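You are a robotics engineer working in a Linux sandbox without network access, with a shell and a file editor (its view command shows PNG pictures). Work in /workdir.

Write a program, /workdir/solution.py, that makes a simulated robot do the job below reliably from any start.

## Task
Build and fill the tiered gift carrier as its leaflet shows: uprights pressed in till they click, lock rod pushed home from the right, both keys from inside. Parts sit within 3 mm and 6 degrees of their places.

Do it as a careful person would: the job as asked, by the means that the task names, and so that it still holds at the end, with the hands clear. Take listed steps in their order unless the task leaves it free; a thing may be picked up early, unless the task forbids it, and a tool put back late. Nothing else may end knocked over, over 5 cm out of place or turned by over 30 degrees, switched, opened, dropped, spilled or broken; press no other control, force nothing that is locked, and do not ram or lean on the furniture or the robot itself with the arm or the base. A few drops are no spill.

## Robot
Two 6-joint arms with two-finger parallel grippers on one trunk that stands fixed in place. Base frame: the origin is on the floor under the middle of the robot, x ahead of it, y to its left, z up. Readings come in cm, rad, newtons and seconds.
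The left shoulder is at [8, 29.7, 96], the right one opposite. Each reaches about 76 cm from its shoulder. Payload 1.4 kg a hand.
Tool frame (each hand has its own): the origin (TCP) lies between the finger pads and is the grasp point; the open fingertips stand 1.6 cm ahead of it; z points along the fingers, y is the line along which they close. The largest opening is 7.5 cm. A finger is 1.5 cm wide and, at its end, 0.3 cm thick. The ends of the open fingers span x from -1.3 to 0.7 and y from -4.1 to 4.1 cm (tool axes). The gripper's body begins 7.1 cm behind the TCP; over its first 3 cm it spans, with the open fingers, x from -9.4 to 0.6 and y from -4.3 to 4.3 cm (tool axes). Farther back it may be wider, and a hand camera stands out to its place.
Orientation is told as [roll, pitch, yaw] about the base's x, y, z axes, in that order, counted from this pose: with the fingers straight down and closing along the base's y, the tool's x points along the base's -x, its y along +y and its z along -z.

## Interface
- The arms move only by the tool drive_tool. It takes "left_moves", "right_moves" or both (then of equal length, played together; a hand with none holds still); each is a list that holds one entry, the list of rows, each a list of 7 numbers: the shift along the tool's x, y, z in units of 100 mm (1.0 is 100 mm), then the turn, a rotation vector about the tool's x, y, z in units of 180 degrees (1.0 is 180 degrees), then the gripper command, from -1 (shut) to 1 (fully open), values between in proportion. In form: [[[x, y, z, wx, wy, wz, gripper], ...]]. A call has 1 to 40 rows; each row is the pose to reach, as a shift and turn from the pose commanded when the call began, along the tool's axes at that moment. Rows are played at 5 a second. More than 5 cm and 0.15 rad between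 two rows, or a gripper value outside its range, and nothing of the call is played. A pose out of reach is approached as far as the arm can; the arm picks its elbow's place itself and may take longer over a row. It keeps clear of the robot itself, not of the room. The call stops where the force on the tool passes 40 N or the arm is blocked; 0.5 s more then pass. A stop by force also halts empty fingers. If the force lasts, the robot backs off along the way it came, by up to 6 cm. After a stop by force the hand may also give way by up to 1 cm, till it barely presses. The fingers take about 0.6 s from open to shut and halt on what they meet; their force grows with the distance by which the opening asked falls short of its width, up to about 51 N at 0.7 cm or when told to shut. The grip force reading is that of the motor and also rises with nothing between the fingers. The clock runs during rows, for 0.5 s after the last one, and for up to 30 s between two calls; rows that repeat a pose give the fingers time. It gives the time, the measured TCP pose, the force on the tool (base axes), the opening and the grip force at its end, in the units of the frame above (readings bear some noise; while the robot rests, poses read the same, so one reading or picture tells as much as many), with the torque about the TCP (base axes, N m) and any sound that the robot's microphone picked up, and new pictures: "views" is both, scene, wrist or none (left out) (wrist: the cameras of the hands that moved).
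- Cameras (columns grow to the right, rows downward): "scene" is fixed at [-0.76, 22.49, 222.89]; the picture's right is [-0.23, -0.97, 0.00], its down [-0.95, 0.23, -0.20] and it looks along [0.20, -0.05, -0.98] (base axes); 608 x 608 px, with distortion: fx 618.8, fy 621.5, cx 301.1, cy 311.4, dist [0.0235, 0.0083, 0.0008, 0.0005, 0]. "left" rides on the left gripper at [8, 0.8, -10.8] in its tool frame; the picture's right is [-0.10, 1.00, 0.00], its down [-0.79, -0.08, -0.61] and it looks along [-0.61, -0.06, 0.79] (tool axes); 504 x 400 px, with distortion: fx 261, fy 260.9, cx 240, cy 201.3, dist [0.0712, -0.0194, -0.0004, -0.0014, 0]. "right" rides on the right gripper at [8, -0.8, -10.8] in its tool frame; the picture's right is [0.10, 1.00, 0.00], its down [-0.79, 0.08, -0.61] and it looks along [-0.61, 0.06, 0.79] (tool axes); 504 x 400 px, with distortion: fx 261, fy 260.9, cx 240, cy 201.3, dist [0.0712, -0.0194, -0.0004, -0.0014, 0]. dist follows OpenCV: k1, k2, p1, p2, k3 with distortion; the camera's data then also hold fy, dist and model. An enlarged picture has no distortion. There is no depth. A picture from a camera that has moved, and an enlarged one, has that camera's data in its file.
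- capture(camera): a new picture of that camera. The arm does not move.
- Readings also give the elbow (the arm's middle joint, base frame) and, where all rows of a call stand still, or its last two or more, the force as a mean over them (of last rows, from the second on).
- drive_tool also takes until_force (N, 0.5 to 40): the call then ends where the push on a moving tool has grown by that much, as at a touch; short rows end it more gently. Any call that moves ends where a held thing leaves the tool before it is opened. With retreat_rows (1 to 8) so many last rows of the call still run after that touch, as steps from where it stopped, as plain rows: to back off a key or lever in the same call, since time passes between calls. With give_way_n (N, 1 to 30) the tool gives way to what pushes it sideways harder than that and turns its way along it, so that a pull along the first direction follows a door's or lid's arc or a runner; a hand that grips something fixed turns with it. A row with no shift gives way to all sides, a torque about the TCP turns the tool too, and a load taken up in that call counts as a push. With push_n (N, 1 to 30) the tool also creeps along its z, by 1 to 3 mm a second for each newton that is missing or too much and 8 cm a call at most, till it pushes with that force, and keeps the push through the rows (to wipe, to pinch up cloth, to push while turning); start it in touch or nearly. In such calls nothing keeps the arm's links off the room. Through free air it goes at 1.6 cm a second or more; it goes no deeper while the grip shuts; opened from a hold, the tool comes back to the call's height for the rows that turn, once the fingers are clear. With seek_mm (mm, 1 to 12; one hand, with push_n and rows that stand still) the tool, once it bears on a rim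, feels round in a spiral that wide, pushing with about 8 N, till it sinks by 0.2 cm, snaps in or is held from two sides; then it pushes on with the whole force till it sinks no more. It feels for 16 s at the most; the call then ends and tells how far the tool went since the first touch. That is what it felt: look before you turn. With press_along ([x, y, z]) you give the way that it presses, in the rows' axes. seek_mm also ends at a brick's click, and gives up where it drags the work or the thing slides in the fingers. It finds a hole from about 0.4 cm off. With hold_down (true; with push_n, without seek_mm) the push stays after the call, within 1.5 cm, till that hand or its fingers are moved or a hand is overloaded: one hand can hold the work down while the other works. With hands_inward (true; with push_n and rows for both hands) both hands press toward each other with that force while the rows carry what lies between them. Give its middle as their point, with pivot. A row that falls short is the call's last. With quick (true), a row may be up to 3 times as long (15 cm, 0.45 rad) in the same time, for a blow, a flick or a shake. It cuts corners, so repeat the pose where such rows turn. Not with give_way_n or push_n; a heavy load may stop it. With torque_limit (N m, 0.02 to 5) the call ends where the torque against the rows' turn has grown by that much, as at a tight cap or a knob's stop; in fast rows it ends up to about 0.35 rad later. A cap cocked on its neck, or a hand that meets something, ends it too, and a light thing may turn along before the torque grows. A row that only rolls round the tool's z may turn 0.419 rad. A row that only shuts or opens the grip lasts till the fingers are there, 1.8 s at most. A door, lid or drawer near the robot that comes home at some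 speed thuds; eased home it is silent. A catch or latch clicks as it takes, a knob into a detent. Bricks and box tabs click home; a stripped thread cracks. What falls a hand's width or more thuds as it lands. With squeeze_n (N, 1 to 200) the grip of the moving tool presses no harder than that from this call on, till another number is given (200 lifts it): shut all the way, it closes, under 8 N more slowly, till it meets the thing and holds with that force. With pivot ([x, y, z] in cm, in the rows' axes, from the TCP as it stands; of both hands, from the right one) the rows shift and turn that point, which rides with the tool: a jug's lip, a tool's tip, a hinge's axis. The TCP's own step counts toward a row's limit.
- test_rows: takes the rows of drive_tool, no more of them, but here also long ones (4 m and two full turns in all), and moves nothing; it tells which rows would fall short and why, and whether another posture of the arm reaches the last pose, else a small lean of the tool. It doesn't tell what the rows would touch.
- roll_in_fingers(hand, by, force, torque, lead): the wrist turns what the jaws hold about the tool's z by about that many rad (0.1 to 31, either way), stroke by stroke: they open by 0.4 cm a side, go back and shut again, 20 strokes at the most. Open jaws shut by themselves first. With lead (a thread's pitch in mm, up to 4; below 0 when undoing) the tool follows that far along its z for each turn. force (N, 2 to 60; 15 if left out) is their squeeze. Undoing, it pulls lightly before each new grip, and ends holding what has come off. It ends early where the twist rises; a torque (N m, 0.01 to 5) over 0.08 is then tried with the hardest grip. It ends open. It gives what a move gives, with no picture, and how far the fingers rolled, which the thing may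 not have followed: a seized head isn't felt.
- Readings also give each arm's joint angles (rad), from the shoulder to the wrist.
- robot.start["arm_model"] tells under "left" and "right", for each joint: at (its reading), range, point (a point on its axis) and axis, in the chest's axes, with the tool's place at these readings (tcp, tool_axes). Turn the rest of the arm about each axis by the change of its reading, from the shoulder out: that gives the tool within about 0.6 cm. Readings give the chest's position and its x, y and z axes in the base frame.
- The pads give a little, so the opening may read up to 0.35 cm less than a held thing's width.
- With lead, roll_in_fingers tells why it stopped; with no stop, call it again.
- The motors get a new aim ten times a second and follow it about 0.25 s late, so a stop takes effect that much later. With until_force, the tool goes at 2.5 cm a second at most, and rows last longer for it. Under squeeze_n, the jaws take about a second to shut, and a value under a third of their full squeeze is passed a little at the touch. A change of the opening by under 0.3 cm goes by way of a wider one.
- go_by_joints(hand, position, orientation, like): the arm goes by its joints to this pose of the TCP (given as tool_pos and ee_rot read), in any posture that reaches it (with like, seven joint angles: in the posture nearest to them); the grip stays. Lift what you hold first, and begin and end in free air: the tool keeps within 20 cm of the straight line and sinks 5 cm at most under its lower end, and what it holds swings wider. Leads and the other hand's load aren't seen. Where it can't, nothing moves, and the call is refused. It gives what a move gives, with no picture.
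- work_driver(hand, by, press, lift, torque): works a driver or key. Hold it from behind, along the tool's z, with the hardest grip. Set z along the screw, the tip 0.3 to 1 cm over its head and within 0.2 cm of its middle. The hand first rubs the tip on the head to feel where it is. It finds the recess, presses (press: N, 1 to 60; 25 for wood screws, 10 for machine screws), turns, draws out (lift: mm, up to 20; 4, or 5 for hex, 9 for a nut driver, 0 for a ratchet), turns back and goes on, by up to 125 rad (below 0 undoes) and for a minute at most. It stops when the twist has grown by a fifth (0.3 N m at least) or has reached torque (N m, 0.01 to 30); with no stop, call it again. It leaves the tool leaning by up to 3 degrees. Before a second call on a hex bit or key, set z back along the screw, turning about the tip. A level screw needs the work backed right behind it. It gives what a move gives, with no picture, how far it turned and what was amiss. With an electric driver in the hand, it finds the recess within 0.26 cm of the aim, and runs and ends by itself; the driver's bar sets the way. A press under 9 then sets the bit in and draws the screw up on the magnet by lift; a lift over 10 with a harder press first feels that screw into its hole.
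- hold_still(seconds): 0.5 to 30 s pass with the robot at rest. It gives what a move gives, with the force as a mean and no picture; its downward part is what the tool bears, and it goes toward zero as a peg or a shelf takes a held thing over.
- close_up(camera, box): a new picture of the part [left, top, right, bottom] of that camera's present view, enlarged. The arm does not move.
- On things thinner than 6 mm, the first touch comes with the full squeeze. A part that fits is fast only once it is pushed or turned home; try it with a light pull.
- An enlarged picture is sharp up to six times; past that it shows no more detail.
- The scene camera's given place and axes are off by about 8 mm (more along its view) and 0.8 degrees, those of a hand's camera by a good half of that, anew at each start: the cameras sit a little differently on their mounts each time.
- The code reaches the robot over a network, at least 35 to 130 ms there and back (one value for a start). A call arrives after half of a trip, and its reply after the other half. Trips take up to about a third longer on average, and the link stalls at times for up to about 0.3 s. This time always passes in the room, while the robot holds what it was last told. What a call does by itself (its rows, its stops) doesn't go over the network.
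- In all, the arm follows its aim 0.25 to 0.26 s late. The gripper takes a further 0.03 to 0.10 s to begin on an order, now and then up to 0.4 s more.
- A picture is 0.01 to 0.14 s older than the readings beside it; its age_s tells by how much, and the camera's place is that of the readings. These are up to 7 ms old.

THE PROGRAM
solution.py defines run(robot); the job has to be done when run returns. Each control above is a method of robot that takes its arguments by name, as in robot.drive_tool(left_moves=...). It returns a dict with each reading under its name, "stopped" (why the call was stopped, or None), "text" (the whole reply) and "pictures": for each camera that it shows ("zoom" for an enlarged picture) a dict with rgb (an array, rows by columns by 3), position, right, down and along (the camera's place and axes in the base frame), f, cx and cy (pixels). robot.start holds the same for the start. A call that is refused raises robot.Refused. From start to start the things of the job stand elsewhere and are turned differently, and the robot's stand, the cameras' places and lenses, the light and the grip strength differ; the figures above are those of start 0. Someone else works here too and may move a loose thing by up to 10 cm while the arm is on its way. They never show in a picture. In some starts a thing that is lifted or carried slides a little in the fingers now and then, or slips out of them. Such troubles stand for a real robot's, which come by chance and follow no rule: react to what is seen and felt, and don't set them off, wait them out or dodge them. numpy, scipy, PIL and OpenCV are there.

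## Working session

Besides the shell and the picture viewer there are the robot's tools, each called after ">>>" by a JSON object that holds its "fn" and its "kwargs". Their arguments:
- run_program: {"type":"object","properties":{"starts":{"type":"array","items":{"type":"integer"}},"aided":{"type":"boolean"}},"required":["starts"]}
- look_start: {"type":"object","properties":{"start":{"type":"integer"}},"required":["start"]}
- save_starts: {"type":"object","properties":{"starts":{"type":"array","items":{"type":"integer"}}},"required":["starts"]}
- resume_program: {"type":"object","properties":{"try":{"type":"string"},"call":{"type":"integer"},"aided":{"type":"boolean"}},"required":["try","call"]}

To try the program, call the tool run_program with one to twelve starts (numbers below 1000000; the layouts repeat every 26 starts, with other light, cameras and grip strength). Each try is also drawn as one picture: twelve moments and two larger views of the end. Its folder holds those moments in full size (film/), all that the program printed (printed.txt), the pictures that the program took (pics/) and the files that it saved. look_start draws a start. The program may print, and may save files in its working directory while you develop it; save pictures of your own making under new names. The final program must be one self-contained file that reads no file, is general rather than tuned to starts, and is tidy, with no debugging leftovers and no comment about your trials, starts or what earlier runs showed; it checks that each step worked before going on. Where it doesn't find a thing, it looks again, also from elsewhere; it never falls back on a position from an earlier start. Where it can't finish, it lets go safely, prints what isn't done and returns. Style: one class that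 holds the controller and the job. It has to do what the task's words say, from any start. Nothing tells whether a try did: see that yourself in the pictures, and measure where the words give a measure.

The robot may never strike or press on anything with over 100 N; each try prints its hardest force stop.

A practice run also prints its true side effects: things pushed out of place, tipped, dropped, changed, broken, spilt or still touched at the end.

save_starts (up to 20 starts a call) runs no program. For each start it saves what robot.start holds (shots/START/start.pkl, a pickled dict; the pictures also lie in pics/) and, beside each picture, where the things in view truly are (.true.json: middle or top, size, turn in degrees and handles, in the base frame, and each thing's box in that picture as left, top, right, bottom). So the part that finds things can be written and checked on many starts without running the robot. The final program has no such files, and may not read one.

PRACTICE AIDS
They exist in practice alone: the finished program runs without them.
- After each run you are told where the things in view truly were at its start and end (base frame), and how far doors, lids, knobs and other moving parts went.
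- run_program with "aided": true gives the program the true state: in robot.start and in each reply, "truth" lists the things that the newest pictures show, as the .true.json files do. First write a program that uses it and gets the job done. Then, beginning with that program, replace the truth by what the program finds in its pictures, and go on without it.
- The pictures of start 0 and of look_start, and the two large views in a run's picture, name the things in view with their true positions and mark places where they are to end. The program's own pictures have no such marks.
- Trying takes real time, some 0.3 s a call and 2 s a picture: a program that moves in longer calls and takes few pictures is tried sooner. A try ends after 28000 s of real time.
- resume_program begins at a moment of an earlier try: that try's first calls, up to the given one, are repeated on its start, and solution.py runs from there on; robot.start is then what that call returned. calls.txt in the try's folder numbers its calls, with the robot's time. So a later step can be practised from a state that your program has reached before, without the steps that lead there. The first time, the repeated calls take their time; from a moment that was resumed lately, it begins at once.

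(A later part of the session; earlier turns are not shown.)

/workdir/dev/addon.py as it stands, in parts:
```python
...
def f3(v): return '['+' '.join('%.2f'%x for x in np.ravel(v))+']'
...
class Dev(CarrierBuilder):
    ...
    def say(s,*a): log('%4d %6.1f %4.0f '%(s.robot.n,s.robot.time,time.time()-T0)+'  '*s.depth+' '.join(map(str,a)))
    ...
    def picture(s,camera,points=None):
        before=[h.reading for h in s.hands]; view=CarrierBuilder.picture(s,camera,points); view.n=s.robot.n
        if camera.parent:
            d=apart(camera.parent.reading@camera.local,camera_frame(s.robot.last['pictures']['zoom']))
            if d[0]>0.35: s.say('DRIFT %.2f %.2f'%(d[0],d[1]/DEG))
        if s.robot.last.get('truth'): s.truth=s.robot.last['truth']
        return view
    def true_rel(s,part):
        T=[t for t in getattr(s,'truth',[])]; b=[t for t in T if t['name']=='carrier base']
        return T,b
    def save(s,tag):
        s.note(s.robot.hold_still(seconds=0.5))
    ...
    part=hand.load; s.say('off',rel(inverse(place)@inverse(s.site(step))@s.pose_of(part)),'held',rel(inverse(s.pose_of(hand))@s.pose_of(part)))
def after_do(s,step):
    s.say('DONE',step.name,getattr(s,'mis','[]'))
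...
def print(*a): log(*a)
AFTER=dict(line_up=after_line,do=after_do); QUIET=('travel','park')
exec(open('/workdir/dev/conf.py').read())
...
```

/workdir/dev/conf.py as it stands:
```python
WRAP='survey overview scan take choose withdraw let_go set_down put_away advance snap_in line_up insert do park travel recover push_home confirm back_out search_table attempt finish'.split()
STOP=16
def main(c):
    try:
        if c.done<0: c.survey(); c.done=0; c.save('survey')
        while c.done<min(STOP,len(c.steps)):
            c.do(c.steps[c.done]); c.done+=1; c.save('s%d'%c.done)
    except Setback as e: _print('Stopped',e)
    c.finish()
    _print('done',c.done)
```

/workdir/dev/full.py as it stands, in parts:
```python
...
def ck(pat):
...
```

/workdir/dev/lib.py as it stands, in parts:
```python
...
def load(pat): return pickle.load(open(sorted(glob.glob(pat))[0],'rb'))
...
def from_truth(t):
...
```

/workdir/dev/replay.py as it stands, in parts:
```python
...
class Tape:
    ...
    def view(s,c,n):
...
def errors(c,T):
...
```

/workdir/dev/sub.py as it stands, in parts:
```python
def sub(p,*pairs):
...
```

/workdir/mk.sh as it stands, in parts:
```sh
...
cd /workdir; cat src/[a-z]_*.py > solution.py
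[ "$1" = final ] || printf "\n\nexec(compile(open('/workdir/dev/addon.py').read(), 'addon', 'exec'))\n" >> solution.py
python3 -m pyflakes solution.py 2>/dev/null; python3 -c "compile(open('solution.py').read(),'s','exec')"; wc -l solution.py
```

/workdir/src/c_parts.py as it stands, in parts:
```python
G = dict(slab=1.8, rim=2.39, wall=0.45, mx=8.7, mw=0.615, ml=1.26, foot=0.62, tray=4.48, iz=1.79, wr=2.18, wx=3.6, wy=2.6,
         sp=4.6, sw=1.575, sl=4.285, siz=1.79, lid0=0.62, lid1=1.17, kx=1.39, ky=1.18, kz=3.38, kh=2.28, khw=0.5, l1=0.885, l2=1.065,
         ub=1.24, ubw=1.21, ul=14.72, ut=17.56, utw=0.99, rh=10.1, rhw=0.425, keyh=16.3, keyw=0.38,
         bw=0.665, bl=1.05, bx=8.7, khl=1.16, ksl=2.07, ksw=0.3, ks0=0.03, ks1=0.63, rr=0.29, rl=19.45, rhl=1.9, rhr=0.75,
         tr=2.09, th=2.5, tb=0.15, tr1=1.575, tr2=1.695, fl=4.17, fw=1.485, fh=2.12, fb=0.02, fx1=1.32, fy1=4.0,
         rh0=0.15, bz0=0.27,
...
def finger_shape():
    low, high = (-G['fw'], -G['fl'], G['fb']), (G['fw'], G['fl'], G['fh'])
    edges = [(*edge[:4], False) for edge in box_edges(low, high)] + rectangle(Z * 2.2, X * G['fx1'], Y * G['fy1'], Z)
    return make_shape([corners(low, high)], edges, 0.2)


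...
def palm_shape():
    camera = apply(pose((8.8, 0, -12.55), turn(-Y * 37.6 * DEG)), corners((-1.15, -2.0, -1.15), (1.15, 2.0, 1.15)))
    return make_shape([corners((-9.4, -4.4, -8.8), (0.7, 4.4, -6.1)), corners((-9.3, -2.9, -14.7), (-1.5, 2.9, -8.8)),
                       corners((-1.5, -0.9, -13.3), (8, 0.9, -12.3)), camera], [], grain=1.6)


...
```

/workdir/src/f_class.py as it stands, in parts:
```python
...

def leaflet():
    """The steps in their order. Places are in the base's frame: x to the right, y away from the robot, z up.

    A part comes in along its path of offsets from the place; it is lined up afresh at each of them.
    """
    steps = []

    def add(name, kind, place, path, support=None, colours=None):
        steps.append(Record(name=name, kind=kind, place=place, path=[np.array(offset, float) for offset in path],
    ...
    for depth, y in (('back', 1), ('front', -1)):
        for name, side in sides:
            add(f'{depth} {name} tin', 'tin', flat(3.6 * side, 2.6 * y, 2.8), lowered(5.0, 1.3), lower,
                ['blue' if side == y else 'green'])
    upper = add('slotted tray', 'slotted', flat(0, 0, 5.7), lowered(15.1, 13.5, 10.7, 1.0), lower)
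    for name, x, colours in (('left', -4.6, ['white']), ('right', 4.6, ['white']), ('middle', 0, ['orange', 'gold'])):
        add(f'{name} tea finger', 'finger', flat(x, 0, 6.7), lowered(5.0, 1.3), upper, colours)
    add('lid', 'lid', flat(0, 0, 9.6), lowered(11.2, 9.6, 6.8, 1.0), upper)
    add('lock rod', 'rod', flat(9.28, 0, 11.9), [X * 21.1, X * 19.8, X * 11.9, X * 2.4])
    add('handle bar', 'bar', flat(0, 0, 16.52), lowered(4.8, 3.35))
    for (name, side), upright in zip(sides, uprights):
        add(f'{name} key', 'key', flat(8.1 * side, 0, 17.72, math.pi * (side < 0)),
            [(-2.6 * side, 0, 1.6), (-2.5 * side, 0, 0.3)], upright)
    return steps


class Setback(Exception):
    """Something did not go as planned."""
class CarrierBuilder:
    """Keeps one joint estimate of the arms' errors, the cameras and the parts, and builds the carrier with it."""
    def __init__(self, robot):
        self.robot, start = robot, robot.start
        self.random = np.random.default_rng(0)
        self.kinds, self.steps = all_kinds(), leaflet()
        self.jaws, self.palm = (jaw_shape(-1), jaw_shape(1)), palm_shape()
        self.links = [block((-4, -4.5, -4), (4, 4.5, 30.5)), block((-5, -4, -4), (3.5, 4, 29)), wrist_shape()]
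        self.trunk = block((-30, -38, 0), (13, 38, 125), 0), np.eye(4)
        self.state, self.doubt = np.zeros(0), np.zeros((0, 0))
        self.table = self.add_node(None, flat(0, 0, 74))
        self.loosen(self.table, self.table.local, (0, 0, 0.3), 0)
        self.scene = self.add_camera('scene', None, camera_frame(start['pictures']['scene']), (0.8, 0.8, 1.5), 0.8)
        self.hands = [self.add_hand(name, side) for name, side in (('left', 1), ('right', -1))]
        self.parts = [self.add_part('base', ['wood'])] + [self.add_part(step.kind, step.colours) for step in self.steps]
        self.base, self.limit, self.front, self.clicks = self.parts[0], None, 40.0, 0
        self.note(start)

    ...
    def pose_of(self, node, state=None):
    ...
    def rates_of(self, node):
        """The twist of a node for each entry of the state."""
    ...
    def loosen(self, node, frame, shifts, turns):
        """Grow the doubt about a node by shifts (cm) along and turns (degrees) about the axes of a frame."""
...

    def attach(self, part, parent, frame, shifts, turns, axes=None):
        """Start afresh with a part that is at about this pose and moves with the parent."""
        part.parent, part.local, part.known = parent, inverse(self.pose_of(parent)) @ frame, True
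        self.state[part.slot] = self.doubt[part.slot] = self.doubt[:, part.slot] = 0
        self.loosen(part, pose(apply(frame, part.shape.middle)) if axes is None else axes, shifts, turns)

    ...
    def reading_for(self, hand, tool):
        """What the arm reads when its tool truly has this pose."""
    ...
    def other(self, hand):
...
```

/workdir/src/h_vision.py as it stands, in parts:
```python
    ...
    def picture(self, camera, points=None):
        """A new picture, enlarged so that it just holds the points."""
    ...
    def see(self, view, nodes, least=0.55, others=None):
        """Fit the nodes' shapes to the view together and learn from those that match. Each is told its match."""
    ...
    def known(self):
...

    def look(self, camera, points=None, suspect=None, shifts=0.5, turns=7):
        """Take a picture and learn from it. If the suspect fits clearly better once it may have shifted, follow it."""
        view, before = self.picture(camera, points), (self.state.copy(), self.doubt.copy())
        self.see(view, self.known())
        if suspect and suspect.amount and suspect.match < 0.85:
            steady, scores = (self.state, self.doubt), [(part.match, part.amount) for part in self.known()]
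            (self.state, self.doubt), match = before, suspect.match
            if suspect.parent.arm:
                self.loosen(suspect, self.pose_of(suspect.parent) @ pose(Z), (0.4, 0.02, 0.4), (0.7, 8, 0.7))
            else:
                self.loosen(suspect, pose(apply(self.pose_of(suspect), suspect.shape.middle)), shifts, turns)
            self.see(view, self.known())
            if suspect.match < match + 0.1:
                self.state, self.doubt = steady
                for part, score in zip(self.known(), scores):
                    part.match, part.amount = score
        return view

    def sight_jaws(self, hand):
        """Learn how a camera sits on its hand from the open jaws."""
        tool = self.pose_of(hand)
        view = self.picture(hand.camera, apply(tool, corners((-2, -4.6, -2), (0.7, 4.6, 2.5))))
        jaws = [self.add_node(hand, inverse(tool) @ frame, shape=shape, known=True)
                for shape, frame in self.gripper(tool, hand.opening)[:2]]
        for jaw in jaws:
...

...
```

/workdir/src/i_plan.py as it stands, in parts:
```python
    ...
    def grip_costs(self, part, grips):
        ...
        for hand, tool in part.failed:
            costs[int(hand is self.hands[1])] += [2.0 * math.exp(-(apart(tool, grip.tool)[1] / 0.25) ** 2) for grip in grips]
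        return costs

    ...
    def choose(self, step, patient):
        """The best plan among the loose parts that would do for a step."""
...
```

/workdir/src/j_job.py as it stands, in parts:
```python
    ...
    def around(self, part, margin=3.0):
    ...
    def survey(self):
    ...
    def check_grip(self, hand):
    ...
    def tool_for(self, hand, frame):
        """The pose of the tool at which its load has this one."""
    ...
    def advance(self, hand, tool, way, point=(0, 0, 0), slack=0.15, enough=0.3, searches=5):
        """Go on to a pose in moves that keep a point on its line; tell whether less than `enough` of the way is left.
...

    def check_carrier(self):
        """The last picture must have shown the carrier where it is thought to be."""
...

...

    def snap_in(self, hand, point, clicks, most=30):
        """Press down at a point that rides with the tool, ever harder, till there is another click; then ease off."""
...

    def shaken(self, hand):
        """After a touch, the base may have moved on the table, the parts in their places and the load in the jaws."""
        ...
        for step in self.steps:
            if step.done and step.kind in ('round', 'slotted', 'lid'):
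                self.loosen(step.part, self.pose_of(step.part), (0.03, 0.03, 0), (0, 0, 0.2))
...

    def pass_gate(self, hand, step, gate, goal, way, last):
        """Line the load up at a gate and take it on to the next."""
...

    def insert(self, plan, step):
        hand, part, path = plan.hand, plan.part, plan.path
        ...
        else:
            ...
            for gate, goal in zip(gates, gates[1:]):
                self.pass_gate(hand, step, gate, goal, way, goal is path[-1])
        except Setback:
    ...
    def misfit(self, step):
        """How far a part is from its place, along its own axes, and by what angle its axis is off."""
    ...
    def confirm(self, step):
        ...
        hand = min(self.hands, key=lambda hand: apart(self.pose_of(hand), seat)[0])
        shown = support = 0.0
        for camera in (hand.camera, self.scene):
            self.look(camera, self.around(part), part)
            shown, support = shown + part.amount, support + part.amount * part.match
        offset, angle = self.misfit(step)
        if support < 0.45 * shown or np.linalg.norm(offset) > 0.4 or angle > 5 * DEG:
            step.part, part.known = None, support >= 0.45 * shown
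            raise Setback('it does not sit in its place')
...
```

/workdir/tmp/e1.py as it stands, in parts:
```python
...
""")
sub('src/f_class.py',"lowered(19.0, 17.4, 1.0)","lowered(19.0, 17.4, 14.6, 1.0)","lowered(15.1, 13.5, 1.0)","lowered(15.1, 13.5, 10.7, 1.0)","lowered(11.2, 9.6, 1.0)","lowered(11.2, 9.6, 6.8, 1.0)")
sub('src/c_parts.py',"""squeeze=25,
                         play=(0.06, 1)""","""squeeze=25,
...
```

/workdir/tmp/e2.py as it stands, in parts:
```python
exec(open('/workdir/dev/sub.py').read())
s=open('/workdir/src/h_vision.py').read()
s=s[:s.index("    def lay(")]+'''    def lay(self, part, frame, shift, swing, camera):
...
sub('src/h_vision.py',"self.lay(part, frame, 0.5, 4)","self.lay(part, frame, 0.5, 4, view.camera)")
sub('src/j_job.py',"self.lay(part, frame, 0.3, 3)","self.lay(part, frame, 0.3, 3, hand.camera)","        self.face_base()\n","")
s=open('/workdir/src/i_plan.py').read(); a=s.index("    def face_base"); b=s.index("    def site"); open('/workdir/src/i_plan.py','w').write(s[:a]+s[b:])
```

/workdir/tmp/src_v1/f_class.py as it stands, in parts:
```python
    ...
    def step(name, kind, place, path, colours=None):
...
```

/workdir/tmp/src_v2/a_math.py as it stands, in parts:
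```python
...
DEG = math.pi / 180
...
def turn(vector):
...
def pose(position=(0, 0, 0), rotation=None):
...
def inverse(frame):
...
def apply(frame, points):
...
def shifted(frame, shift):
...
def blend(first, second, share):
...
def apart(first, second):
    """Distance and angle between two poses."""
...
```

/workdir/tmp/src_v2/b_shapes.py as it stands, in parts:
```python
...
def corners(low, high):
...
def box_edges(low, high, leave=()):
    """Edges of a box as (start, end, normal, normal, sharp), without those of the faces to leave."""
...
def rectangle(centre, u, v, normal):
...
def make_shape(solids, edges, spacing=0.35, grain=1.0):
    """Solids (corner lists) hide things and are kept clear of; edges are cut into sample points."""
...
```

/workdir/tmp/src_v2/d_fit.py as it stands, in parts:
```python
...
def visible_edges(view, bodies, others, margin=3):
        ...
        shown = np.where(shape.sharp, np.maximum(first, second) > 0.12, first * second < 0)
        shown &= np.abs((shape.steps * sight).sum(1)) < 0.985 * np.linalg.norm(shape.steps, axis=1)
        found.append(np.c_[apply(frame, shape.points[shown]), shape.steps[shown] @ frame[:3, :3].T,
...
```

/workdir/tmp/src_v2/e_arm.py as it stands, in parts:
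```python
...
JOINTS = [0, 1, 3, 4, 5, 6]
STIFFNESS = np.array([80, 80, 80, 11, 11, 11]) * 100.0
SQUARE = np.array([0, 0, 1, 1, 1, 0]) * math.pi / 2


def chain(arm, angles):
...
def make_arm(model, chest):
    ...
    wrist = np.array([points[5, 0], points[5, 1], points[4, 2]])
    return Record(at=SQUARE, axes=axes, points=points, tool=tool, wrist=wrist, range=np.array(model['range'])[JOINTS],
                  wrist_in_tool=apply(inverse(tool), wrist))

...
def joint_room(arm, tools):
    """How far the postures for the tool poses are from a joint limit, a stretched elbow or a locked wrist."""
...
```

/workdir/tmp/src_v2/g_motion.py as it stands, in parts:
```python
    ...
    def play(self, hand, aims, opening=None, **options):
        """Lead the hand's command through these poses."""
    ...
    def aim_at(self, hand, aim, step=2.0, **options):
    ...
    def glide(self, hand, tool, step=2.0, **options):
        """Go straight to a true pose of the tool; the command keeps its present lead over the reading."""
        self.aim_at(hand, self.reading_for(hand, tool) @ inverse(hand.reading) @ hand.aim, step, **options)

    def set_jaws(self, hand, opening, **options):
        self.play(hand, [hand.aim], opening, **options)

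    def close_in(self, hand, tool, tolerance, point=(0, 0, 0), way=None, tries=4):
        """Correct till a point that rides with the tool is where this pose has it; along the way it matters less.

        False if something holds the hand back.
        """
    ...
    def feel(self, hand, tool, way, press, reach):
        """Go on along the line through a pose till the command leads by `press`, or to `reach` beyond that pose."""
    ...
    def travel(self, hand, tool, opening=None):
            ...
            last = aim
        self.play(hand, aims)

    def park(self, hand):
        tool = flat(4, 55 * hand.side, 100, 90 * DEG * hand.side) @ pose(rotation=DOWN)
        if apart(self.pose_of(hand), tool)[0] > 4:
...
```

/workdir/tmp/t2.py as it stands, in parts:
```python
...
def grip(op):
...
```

View /workdir/runs/027_start2/film/10_1614s.png

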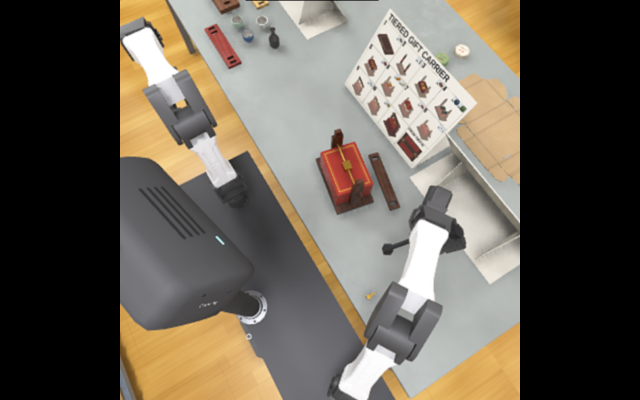

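```bash
cd /workdir && ./l2 027_start9 278 312 | grep -v "see " | cut -c1-170; R=90 python3 dev/tr.py 027_start9 upright 278 312 | cut -c1-130 | awk '{k=$3$4$5$6$7$8$9$10$11$12$13$14} k!=p{print} {p=k}' | head -20
```

```text
278 mv l 1 lead [.09 -.04 .06] F [ 0. -0.4 0.1] 
281 mv l 56 lead [-.04 -.04 -.21] F [0.4 0.1 0.3] 
284 mv l 4 lead [-.02 .20 -.21] F [-0.4 -0.6 0.2] 
286 mv l 3 lead [.04 .25 -.21] F [-0.1 -0.6 0.6] 
287 mv l 1 lead [.00 .22 -.20] F [-0.6 -0.7 0.8] squeeze_n 
288 mv l 3 lead [.00 .00 .00] F [-0.2 -1.1 0.9] stopped in row 3 (left hand): the 
288 SETBACK stopped in row 3 (left hand): the 
288 SETBACK stopped in row 3 (left hand): the 
288 >recover
289 mv l 1 lead [.01 -.01 -.01] F [ 1.2 -1. -0.1] 
289 >overview
289 >travel left [4.00 55.00 100.00]
292 mv l 57 lead [-.17 .20 -.12] F [-0.4 1.2 0.3] 
297 >search_table
297 plan ('left', 'cost 2.50', '', 'w', 3.6, 'z', '[-.03 .50 -.87]')
297 >take upright
297 >travel left [31.33 11.43 80.42] 
298 mv l 1 lead [-.09 .08 -.08] F [0.7 0.3 0.2] 
301 mv l 57 lead [-.00 -.01 -.27] F [-0.2 0.5 0.3] 
304 mv l 4 lead [-.01 .13 -.27] F [-0.7 1.5 0.9] 
306 mv l 3 lead [-.04 .22 -.30] F [ 0.5 -0.9 -0.7] 
307 mv l 1 lead [-.03 .25 -.32] F [ 0.5 -0.2 0.9] squeeze_n 
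308 mv l 3 lead [.10 .10 .40] F [ 0.6 -0.5 -1.3] 
309 >insert upright left upright
309 >travel left [44.23 8.59 86.33]
310 mv l 29 lead [.00 .00 .00] F [-0.1 0.5 0. ] stopped in row 14 (left hand): the 
310 SETBACK stopped in row 14 (left hand): the 
310 SETBACK stopped in row 14 (left hand): the 
310 SETBACK stopped in row 14 (left hand): the 
310 >recover
311 mv l 1 lead [.00 .04 .04] F [ 0. -0.2 -0.2] 
311 >overview
311 >travel left [4.00 55.00 100.00]
278 None [-13.78 -12.74   0.6 ] y6 z[0.  1.2]
287 None [-13.78 -12.74   0.6 ] y88 z[0.  1.2]
288 None [-14.07 -13.05   0.6 ] y5 z[0.  1.2]
307 None [-14.07 -13.05   0.6 ] y-22 z[0.  1.2]
308 None [-14.17 -13.15   2.8 ] y31 z[2.1 3.5]
309 left [-14.17 -13.15   2.8 ] y31 z[2.2 3.5]
310 None [-14.27 -13.55   0.6 ] y-42 z[0.  1.2]
```

```bash
cd /workdir && cp -r src tmp/src_v3 && python3 - <<'E'
exec(open('dev/sub.py').read())
sub('src/c_parts.py',
"""    low, high = (-G['fw'], -G['fl'], G['fb']), (G['fw'], G['fl'], G['fh'])
    edges = [(*edge[:4], False) for edge in box_edges(low, high)] + rectangle(Z * 2.2, X * G['fx1'], Y * G['fy1'], Z)
    return make_shape([corners(low, high)], edges, 0.2)""",
"""    low, high = (-1.47, -4.17, 0.03), (1.47, 4.17, 2.16)
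    return make_shape([corners(low, high)], box_edges(low, high), 0.2)""",
"corners((-1.15, -2.0, -1.15), (1.15, 2.0, 1.15))","corners((-1.3, -2.1, -1.3), (1.3, 2.1, 1.3))")
sub('src/d_fit.py',"< 0.985 * np","< 0.997 * np")
sub('src/e_arm.py',
"""    return Record(at=SQUARE, axes=axes, points=points, tool=tool, wrist=wrist, range=np.array(model['range'])[JOINTS],
                  wrist_in_tool=apply(inverse(tool), wrist))""",
"""    limits = np.array(model['range'])[JOINTS]
    limits[0, 1] = min(limits[0, 1], INWARD)
    return Record(at=SQUARE, axes=axes, points=points, tool=tool, wrist=wrist, range=limits,
                  wrist_in_tool=apply(inverse(tool), wrist))""",
"SQUARE = np.array([0, 0, 1, 1, 1, 0]) * math.pi / 2\n","SQUARE = np.array([0, 0, 1, 1, 1, 0]) * math.pi / 2\nINWARD = 1.22  # how far a shoulder may swing inward before the elbow meets the trunk\n")
sub('src/f_class.py',
"(13, 38, 125)","(15, 38, 125)",
"[X * 21.1, X * 19.8, X * 11.9, X * 2.4]","[X * left for left in (21.1, 19.8, 18.5, 11.9, 10.6, 2.4, 1.1)]",
"""    def attach(self""","""    def distrust(self, hand):
        \"\"\"Grow the doubt about an arm's errors.\"\"\"
        self.doubt[hand.slot, hand.slot] += np.diag([0.03] * 18 + [9.0] * 6)

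    def pin(self, hand, point, direction, miss):
        \"\"\"Learn from touch: a point of the load is not `miss` off its line through the carrier, as was thought.\"\"\"
        row = np.r_[direction, np.cross(point, direction)] @ (self.rates_of(hand.load) - self.rates_of(self.base))
        if miss ** 2 > 4 * (row @ self.doubt @ row + 0.08 ** 2):
            self.distrust(hand)
        gain = self.doubt @ row / (row @ self.doubt @ row + 0.08 ** 2)
        self.state, self.doubt = self.state - gain * miss, self.doubt - np.outer(gain, row @ self.doubt)

    def attach(self""")
sub('src/g_motion.py',
"""        self.aim_at(hand, self.reading_for(hand, tool) @ inverse(hand.reading) @ hand.aim, step, **options)
""","""        self.aim_at(hand, self.reading_for(hand, tool) @ inverse(hand.reading) @ hand.aim, step, **options)
        self.check_lead(hand, 2.8)

    def check_lead(self, hand, most):
        \"\"\"The arm must have followed its command; if not, the command comes back to it.\"\"\"
        if apart(hand.aim, hand.reading)[0] > most:
            self.aim_at(hand, blend(hand.aim, hand.reading, 0.9))
            raise Setback('the arm is held back')
""",
"""        self.play(hand, aims)

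    def park""","""        self.play(hand, aims)
        self.check_lead(hand, 2.4 if hand.load else 1.3)

    def park""")
s=open('src/h_vision.py').read()
a=s.index("    def look(self"); b=s.index("    def sight_jaws")
s=s[:a]+'''    def agreement(self, parts):
        """How much of the parts' edges the last view confirmed, and how much it should have shown."""
        parts = [part for part in parts if part.known]
        return np.array([sum(part.match * part.amount for part in parts), sum(part.amount for part in parts)])

    def family(self, part):
        return [other for other in self.known() if other is part or other.parent is part]

    def unsettle(self, part, shifts, turns):
        """Grow the doubt about a part in the ways that it can have shifted."""
        if part.parent.arm:
            self.loosen(part, self.pose_of(part.parent) @ pose(Z), (0.4, 0.02, 0.4), (0.7, 8, 0.7))
        else:
            self.loosen(part, pose(apply(self.pose_of(part), part.shape.middle)), shifts, turns)

    def reconsider(self, view, prior, witnesses, good, doubt_more):
        """If the witnesses fit less than well, fit the view afresh with more doubt; keep that if it is clearly better.

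        The prior is the estimate as it was before the view; it is returned with the doubt that proved right.
        """
        support, shown = self.agreement(witnesses)
        if shown < 8 or support > good * shown:
            return prior
        steady, scores = (self.state, self.doubt), [(part.match, part.amount) for part in self.known()]
        self.state, self.doubt = prior[0], prior[1].copy()
        doubt_more()
        looser = self.state, self.doubt
        self.see(view, self.known())
        better, visible = self.agreement(witnesses)
        if better > max(support + 2, (support / shown + 0.1) * visible, 0.55 * visible):
            return looser
        self.state, self.doubt = steady
        for part, score in zip(self.known(), scores):
            part.match, part.amount = score
        return prior

    def study(self, view, suspect=None, shifts=0.5, turns=7):
        """Learn from a view. A poor fit may mean that the suspect has shifted, or that an arm is far off its reading."""
        prior = self.state, self.doubt
        self.see(view, self.known())
        if suspect:
            prior = self.reconsider(view, prior, self.family(suspect), 0.8, lambda: self.unsettle(suspect, shifts, turns))
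        for hand in self.hands:
            witnesses = [part for part in self.known() if (part is hand.load) != (view.camera is hand.camera)]
            prior = self.reconsider(view, prior, witnesses, 0.7, lambda: self.distrust(hand))

    def look(self, camera, points=None, suspect=None, shifts=0.5, turns=7):
        self.study(self.picture(camera, points), suspect, shifts, turns)

'''+s[b:]
open('src/h_vision.py','w').write(s)
sub('src/i_plan.py',
"[2.0 * math.exp(-(apart(tool, grip.tool)[1] / 0.25) ** 2) for grip in grips]","[0.4 + 2 * math.exp(-(apart(tool, grip.tool)[1] / 0.25) ** 2) for grip in grips]")
s=open('src/j_job.py').read()
a=s.index("    def check_carrier(self"); b=s.index("    def snap_in")
s=s[:a]+'''    def watch(self, hand, nose):
        """Look at the load and the carrier where they meet, from above and from the hand."""
        self.check_grip(hand)
        spot = apply(self.pose_of(hand), nose)
        focus = corners(spot.min(0) - 5, spot.max(0) + 5)
        self.look(self.scene, focus, self.base, (0.7, 0.7, 0), (0, 0, 3))
        above = self.agreement(self.family(self.base))
        self.look(hand.camera, focus, hand.load)
        support, shown = above + self.agreement(self.family(self.base))
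        if support < 0.45 * shown - 8:
            raise Setback('the carrier has moved')

    def line_up(self, hand, step, place, way, tolerance):
        """Bring the load to a pose in the base's frame, correcting and looking in turn."""
        heading = self.site(step)[:3, :3] @ way
        for _ in range(4):
            nose, tool = self.nose(hand, place, way), self.tool_for(hand, self.site(step) @ place)
            if joint_room(hand.arm, tool) < 0:
                raise Setback('the arm does not reach')
            free = hand.aim @ inverse(hand.reading)
            there = self.close_in(hand, tool, tolerance, nose.mean(0), heading)
            if not there:
                self.aim_at(hand, shifted(free @ hand.reading, -0.9 * heading), 0.8)
                self.shaken(hand)
            self.watch(hand, nose)
            change = apply(self.tool_for(hand, self.site(step) @ place), nose) - apply(tool, nose)
            if there and np.linalg.norm(change, axis=1).max() < 1.5 * tolerance:
                return

'''+s[b:]
a=s.index("    def pass_gate(self"); b=s.index("    def insert")
s=s[:a]+'''    def lag(self, hand, step, goal, nose):
        """How far the load's leading corners are from where the goal has them, in the base's axes."""
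        site = self.site(step)
        return (apply(self.tool_for(hand, site @ goal), nose) - apply(self.pose_of(hand), nose)) @ site[:3, :3]

    def pass_gate(self, hand, step, gate, goal, way, lined_up):
        """Line the load up at a gate and take it on to the next."""
        kind, clicks = hand.load.kind, self.clicks
        for number in range(4):
            if number or not lined_up:
                self.line_up(hand, step, gate, way, 0.15)
            site, start, nose = self.site(step), hand.aim, self.nose(hand, goal, way)
            tool, pressed = self.tool_for(hand, site @ goal), step.kind == 'upright'
            if step.kind == 'key':
                self.feel(hand, self.pose_of(hand), -Z, 0.6, 0.8)
                self.aim_at(hand, shifted(hand.aim, 0.3 * Z))
                tool[2, 3] = self.pose_of(hand)[2, 3]
            through = self.advance(hand, tool, site[:3, :3] @ way, nose.mean(0), 0.45 if pressed else 0.15, kind.engaged)
            if through and pressed:
                self.snap_in(hand, nose.mean(0), clicks)
            self.shaken(hand)
            if through and step.kind in TIERS:
                point = apply(self.pose_of(hand), nose.mean(0))
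                self.pin(hand, point, site[:3, 0], -self.lag(hand, step, goal, nose).mean(0)[0])
            if self.clicks > clicks and pressed:
                return
            if through and not pressed:
                self.watch(hand, nose)
                if (self.lag(hand, step, goal, nose) @ way).max() < kind.engaged + 0.15:
                    return
            self.aim_at(hand, start, 0.8)
        raise Setback('it does not go in')

'''+s[b:]
open('src/j_job.py','w').write(s)
sub('src/j_job.py',
"""                self.pass_gate(hand, step, gate, goal, way, goal is path[-1])""",
"""                aside = np.cross(self.lag(hand, step, gate, self.nose(hand, gate, way)), way)
                self.pass_gate(hand, step, gate, goal, way, gate is not gates[0] and np.abs(aside).max() < 0.15)""",
"step.kind in ('round', 'slotted', 'lid')","step.kind in TIERS",
"""            self.see(view, self.known())
            for part in self.known():""","""            self.study(view)
            for part in self.known():""",
"""        shown = support = 0.0
        for camera in (hand.camera, self.scene):
            self.look(camera, self.around(part), part)
            shown, support = shown + part.amount, support + part.amount * part.match
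        offset, angle = self.misfit(step)
        if support < 0.45 * shown or np.linalg.norm(offset) > 0.4 or angle > 5 * DEG:
""","""        clicked, shown, support = step.kind == 'upright', 0.0, 0.0
        for camera in (hand.camera, self.scene):
            self.look(camera, self.around(part), self.base if clicked else part)
            shown, support = shown + part.amount, support + part.amount * part.match
        offset, angle = self.misfit(step)
        if not clicked and (support < 0.45 * shown or np.linalg.norm(offset) > 0.4 or angle > 5 * DEG):
""")
sub('src/f_class.py',"def leaflet():","TIERS = ('round', 'slotted', 'lid')\n\n\ndef leaflet():")
sub('dev/addon.py',
"""def after_do(""","""def after_watch(s,hand,*a):
    part=hand.load; T=getattr(s,'truth',[]); b=[t for t in T if t['name']=='carrier base']; s.tb=b[0] if b else getattr(s,'tb',None)
    m=apply(s.pose_of(part),part.shape.middle); L=[np.array(t['centre']) for t in T if (from_truth(t) or [0])[0]==part.name]
    if not L or not s.tb: return
    B=s.pose_of(s.base); t=min(L,key=lambda l:np.linalg.norm(l-m)); e=(m-B[:3,3])-(t-np.r_[s.tb['centre'][:2],74])
    J=s.rates_of(part)-s.rates_of(s.base); J=B[:3,:3].T@(J[:3]+np.cross(J[3:].T,m).T)
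    s.say('ERR',part.name,f3(e@B[:3,:3]),'sd',f3(np.sqrt(np.diag(J@s.doubt@J.T))),'world',f3(m-t))
def after_do(""",
"AFTER=dict(line_up=after_line,do=after_do)","AFTER=dict(line_up=after_line,do=after_do,watch=after_watch)",
"""    def true_rel(s,part):
        T=[t for t in getattr(s,'truth',[])]; b=[t for t in T if t['name']=='carrier base']
        return T,b
""","""    def reconsider(s,view,prior,w,good,f):
        r=CarrierBuilder.reconsider(s,view,prior,w,good,f)
        if r is not prior: s.say('RETHOUGHT','arm' if good<0.75 else w[0].name)
        return r
    def pin(s,hand,p,d,miss):
        s.say('PIN %.2f'%miss); CarrierBuilder.pin(s,hand,p,d,miss)
""",
"if s.robot.last.get('truth'): s.truth=s.robot.last['truth']","if s.robot.last.get('truth'): s.truth=[t for t in getattr(s,'truth',[]) if t['name'] not in [u['name'] for u in s.robot.last['truth']]]+s.robot.last['truth']")
sub('dev/conf_full.py',"attempt finish","attempt finish watch")
E
cp dev/conf_full.py dev/conf.py; ./mk.sh; cat lg
cat > tmp/plans.py <<'E'
# planner costs for all steps on survey checkpoints
exec(open('/workdir/dev/full.py').read()); import sys
for run in sys.argv[1:]:
    c=ck('/workdir/runs/%s/ck_*survey.pkl'%run); f=CarrierBuilder(c.robot); c.trunk=f.trunk; out=[]; t=time.time()
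    for h,g in zip(c.hands,f.hands): h.arm=g.arm
    for st in c.steps:
        try: p=c.choose(st,True)
        except Setback as e: out.append('NONE'); p=None; part=[q for q in c.known() if q.name==st.kind and not any(o.part is q for o in c.steps)][0]
        if p: part=p.part; out.append('%s%.1f%s'%(p.hand.name[0],p.cost,'S'*p.staged))
        st.part,st.seat,st.done=part,st.place,True; c.attach(part,c.base,c.pose_of(c.base)@st.place,0.03,0.2)
    print(run,' '.join(out),'%.0fs'%(time.time()-t),flush=True)
E
(python3 tmp/plans.py 027_start2 027_start4 027_start7 027_start10 > tmp/p1.txt 2>&1 &  python3 tmp/plans.py 027_start12 027_start29 027_start34 025_start11 025_start6 025_start0 > tmp/p2.txt 2>&1; wait); cat tmp/p1.txt tmp/p2.txt
```

```text
1842 solution.py
#!/bin/bash
# lg [run] from to : compact log
r=$(ls -d /workdir/runs/$1 2>/dev/null || ls -d /workdir/runs/$1* | tail -1); awk -v a=${2:-0} -v b=${3:-99999} '($1+0>=a && $1+0<=b) || $1+0==0' $r/log.txt | sed -E 's/^ *([0-9]+) +[0-9.]+ +([0-9]+) +/\1 /; s/ +/ /g; s/([^0-9])0\.([0-9][0-9])/\1.\2/g' | cut -c1-${W:-210}
027_start2 l1.0 r3.9S l0.7 l0.9 l0.9 l0.9 l0.9 r0.5 r2.8 r3.8 l0.7 l0.2 r1.3 l0.4 l3.2 r4.7S 15s
027_start4 r1.1 r1.2 l0.3 l0.6 l0.9 l1.0 l1.0 r0.4 r1.8 r3.9 r0.4 l0.3 r3.2 l0.5 r4.5S r1.2 12s
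027_start7 l0.9 r0.8 l0.4 l0.8 l1.0 l1.0 l0.9 r0.4 r1.6 r1.8 r0.6 l0.4 r0.9 l1.0 r3.0 r1.4 9s
027_start10 r0.7 r0.6 l0.3 l0.9 l0.9 l1.0 l1.0 r0.4 r1.6 r1.6 r0.4 l0.4 r1.4 r0.8 r2.9 r1.6 11s
027_start12 r1.9 r1.3 l0.4 l0.7 l0.9 l0.9 l1.0 r0.4 r1.9 r1.8 r0.7 l0.3 r1.5 l0.6 r4.5S r1.4 12s
027_start29 l0.8 r4.1S l0.6 l0.9 l0.9 l0.9 l1.0 l0.4 r1.6 r1.8 r0.7 l0.3 r3.8 l2.5 l1.6 r1.5 11s
027_start34 l0.9 r1.6 l0.4 l0.7 l0.9 l0.9 l1.0 r0.3 r1.7 r1.8 r0.6 l0.3 r4.7 l2.1 r4.4 r1.3 8s
025_start11 r0.7 r0.8 l0.3 l0.8 l1.0 l1.1 l1.0 r0.4 r1.8 r2.4 r0.4 l0.4 r0.7 l0.6 r2.9 r1.3 11s
025_start6 r0.7 r0.6 l0.6 r1.2 l1.0 l1.2 l1.0 r0.4 r1.5 r1.6 r0.5 l0.5 r4.3 l4.5 r1.6 r1.5 7s
025_start0 r4.0S r5.8S l0.7 l0.9 l0.9 l0.9 l1.0 r0.5 l1.7 r2.7 r0.9 l0.2 r0.5 l0.4 r1.8 r1.3 18s
```

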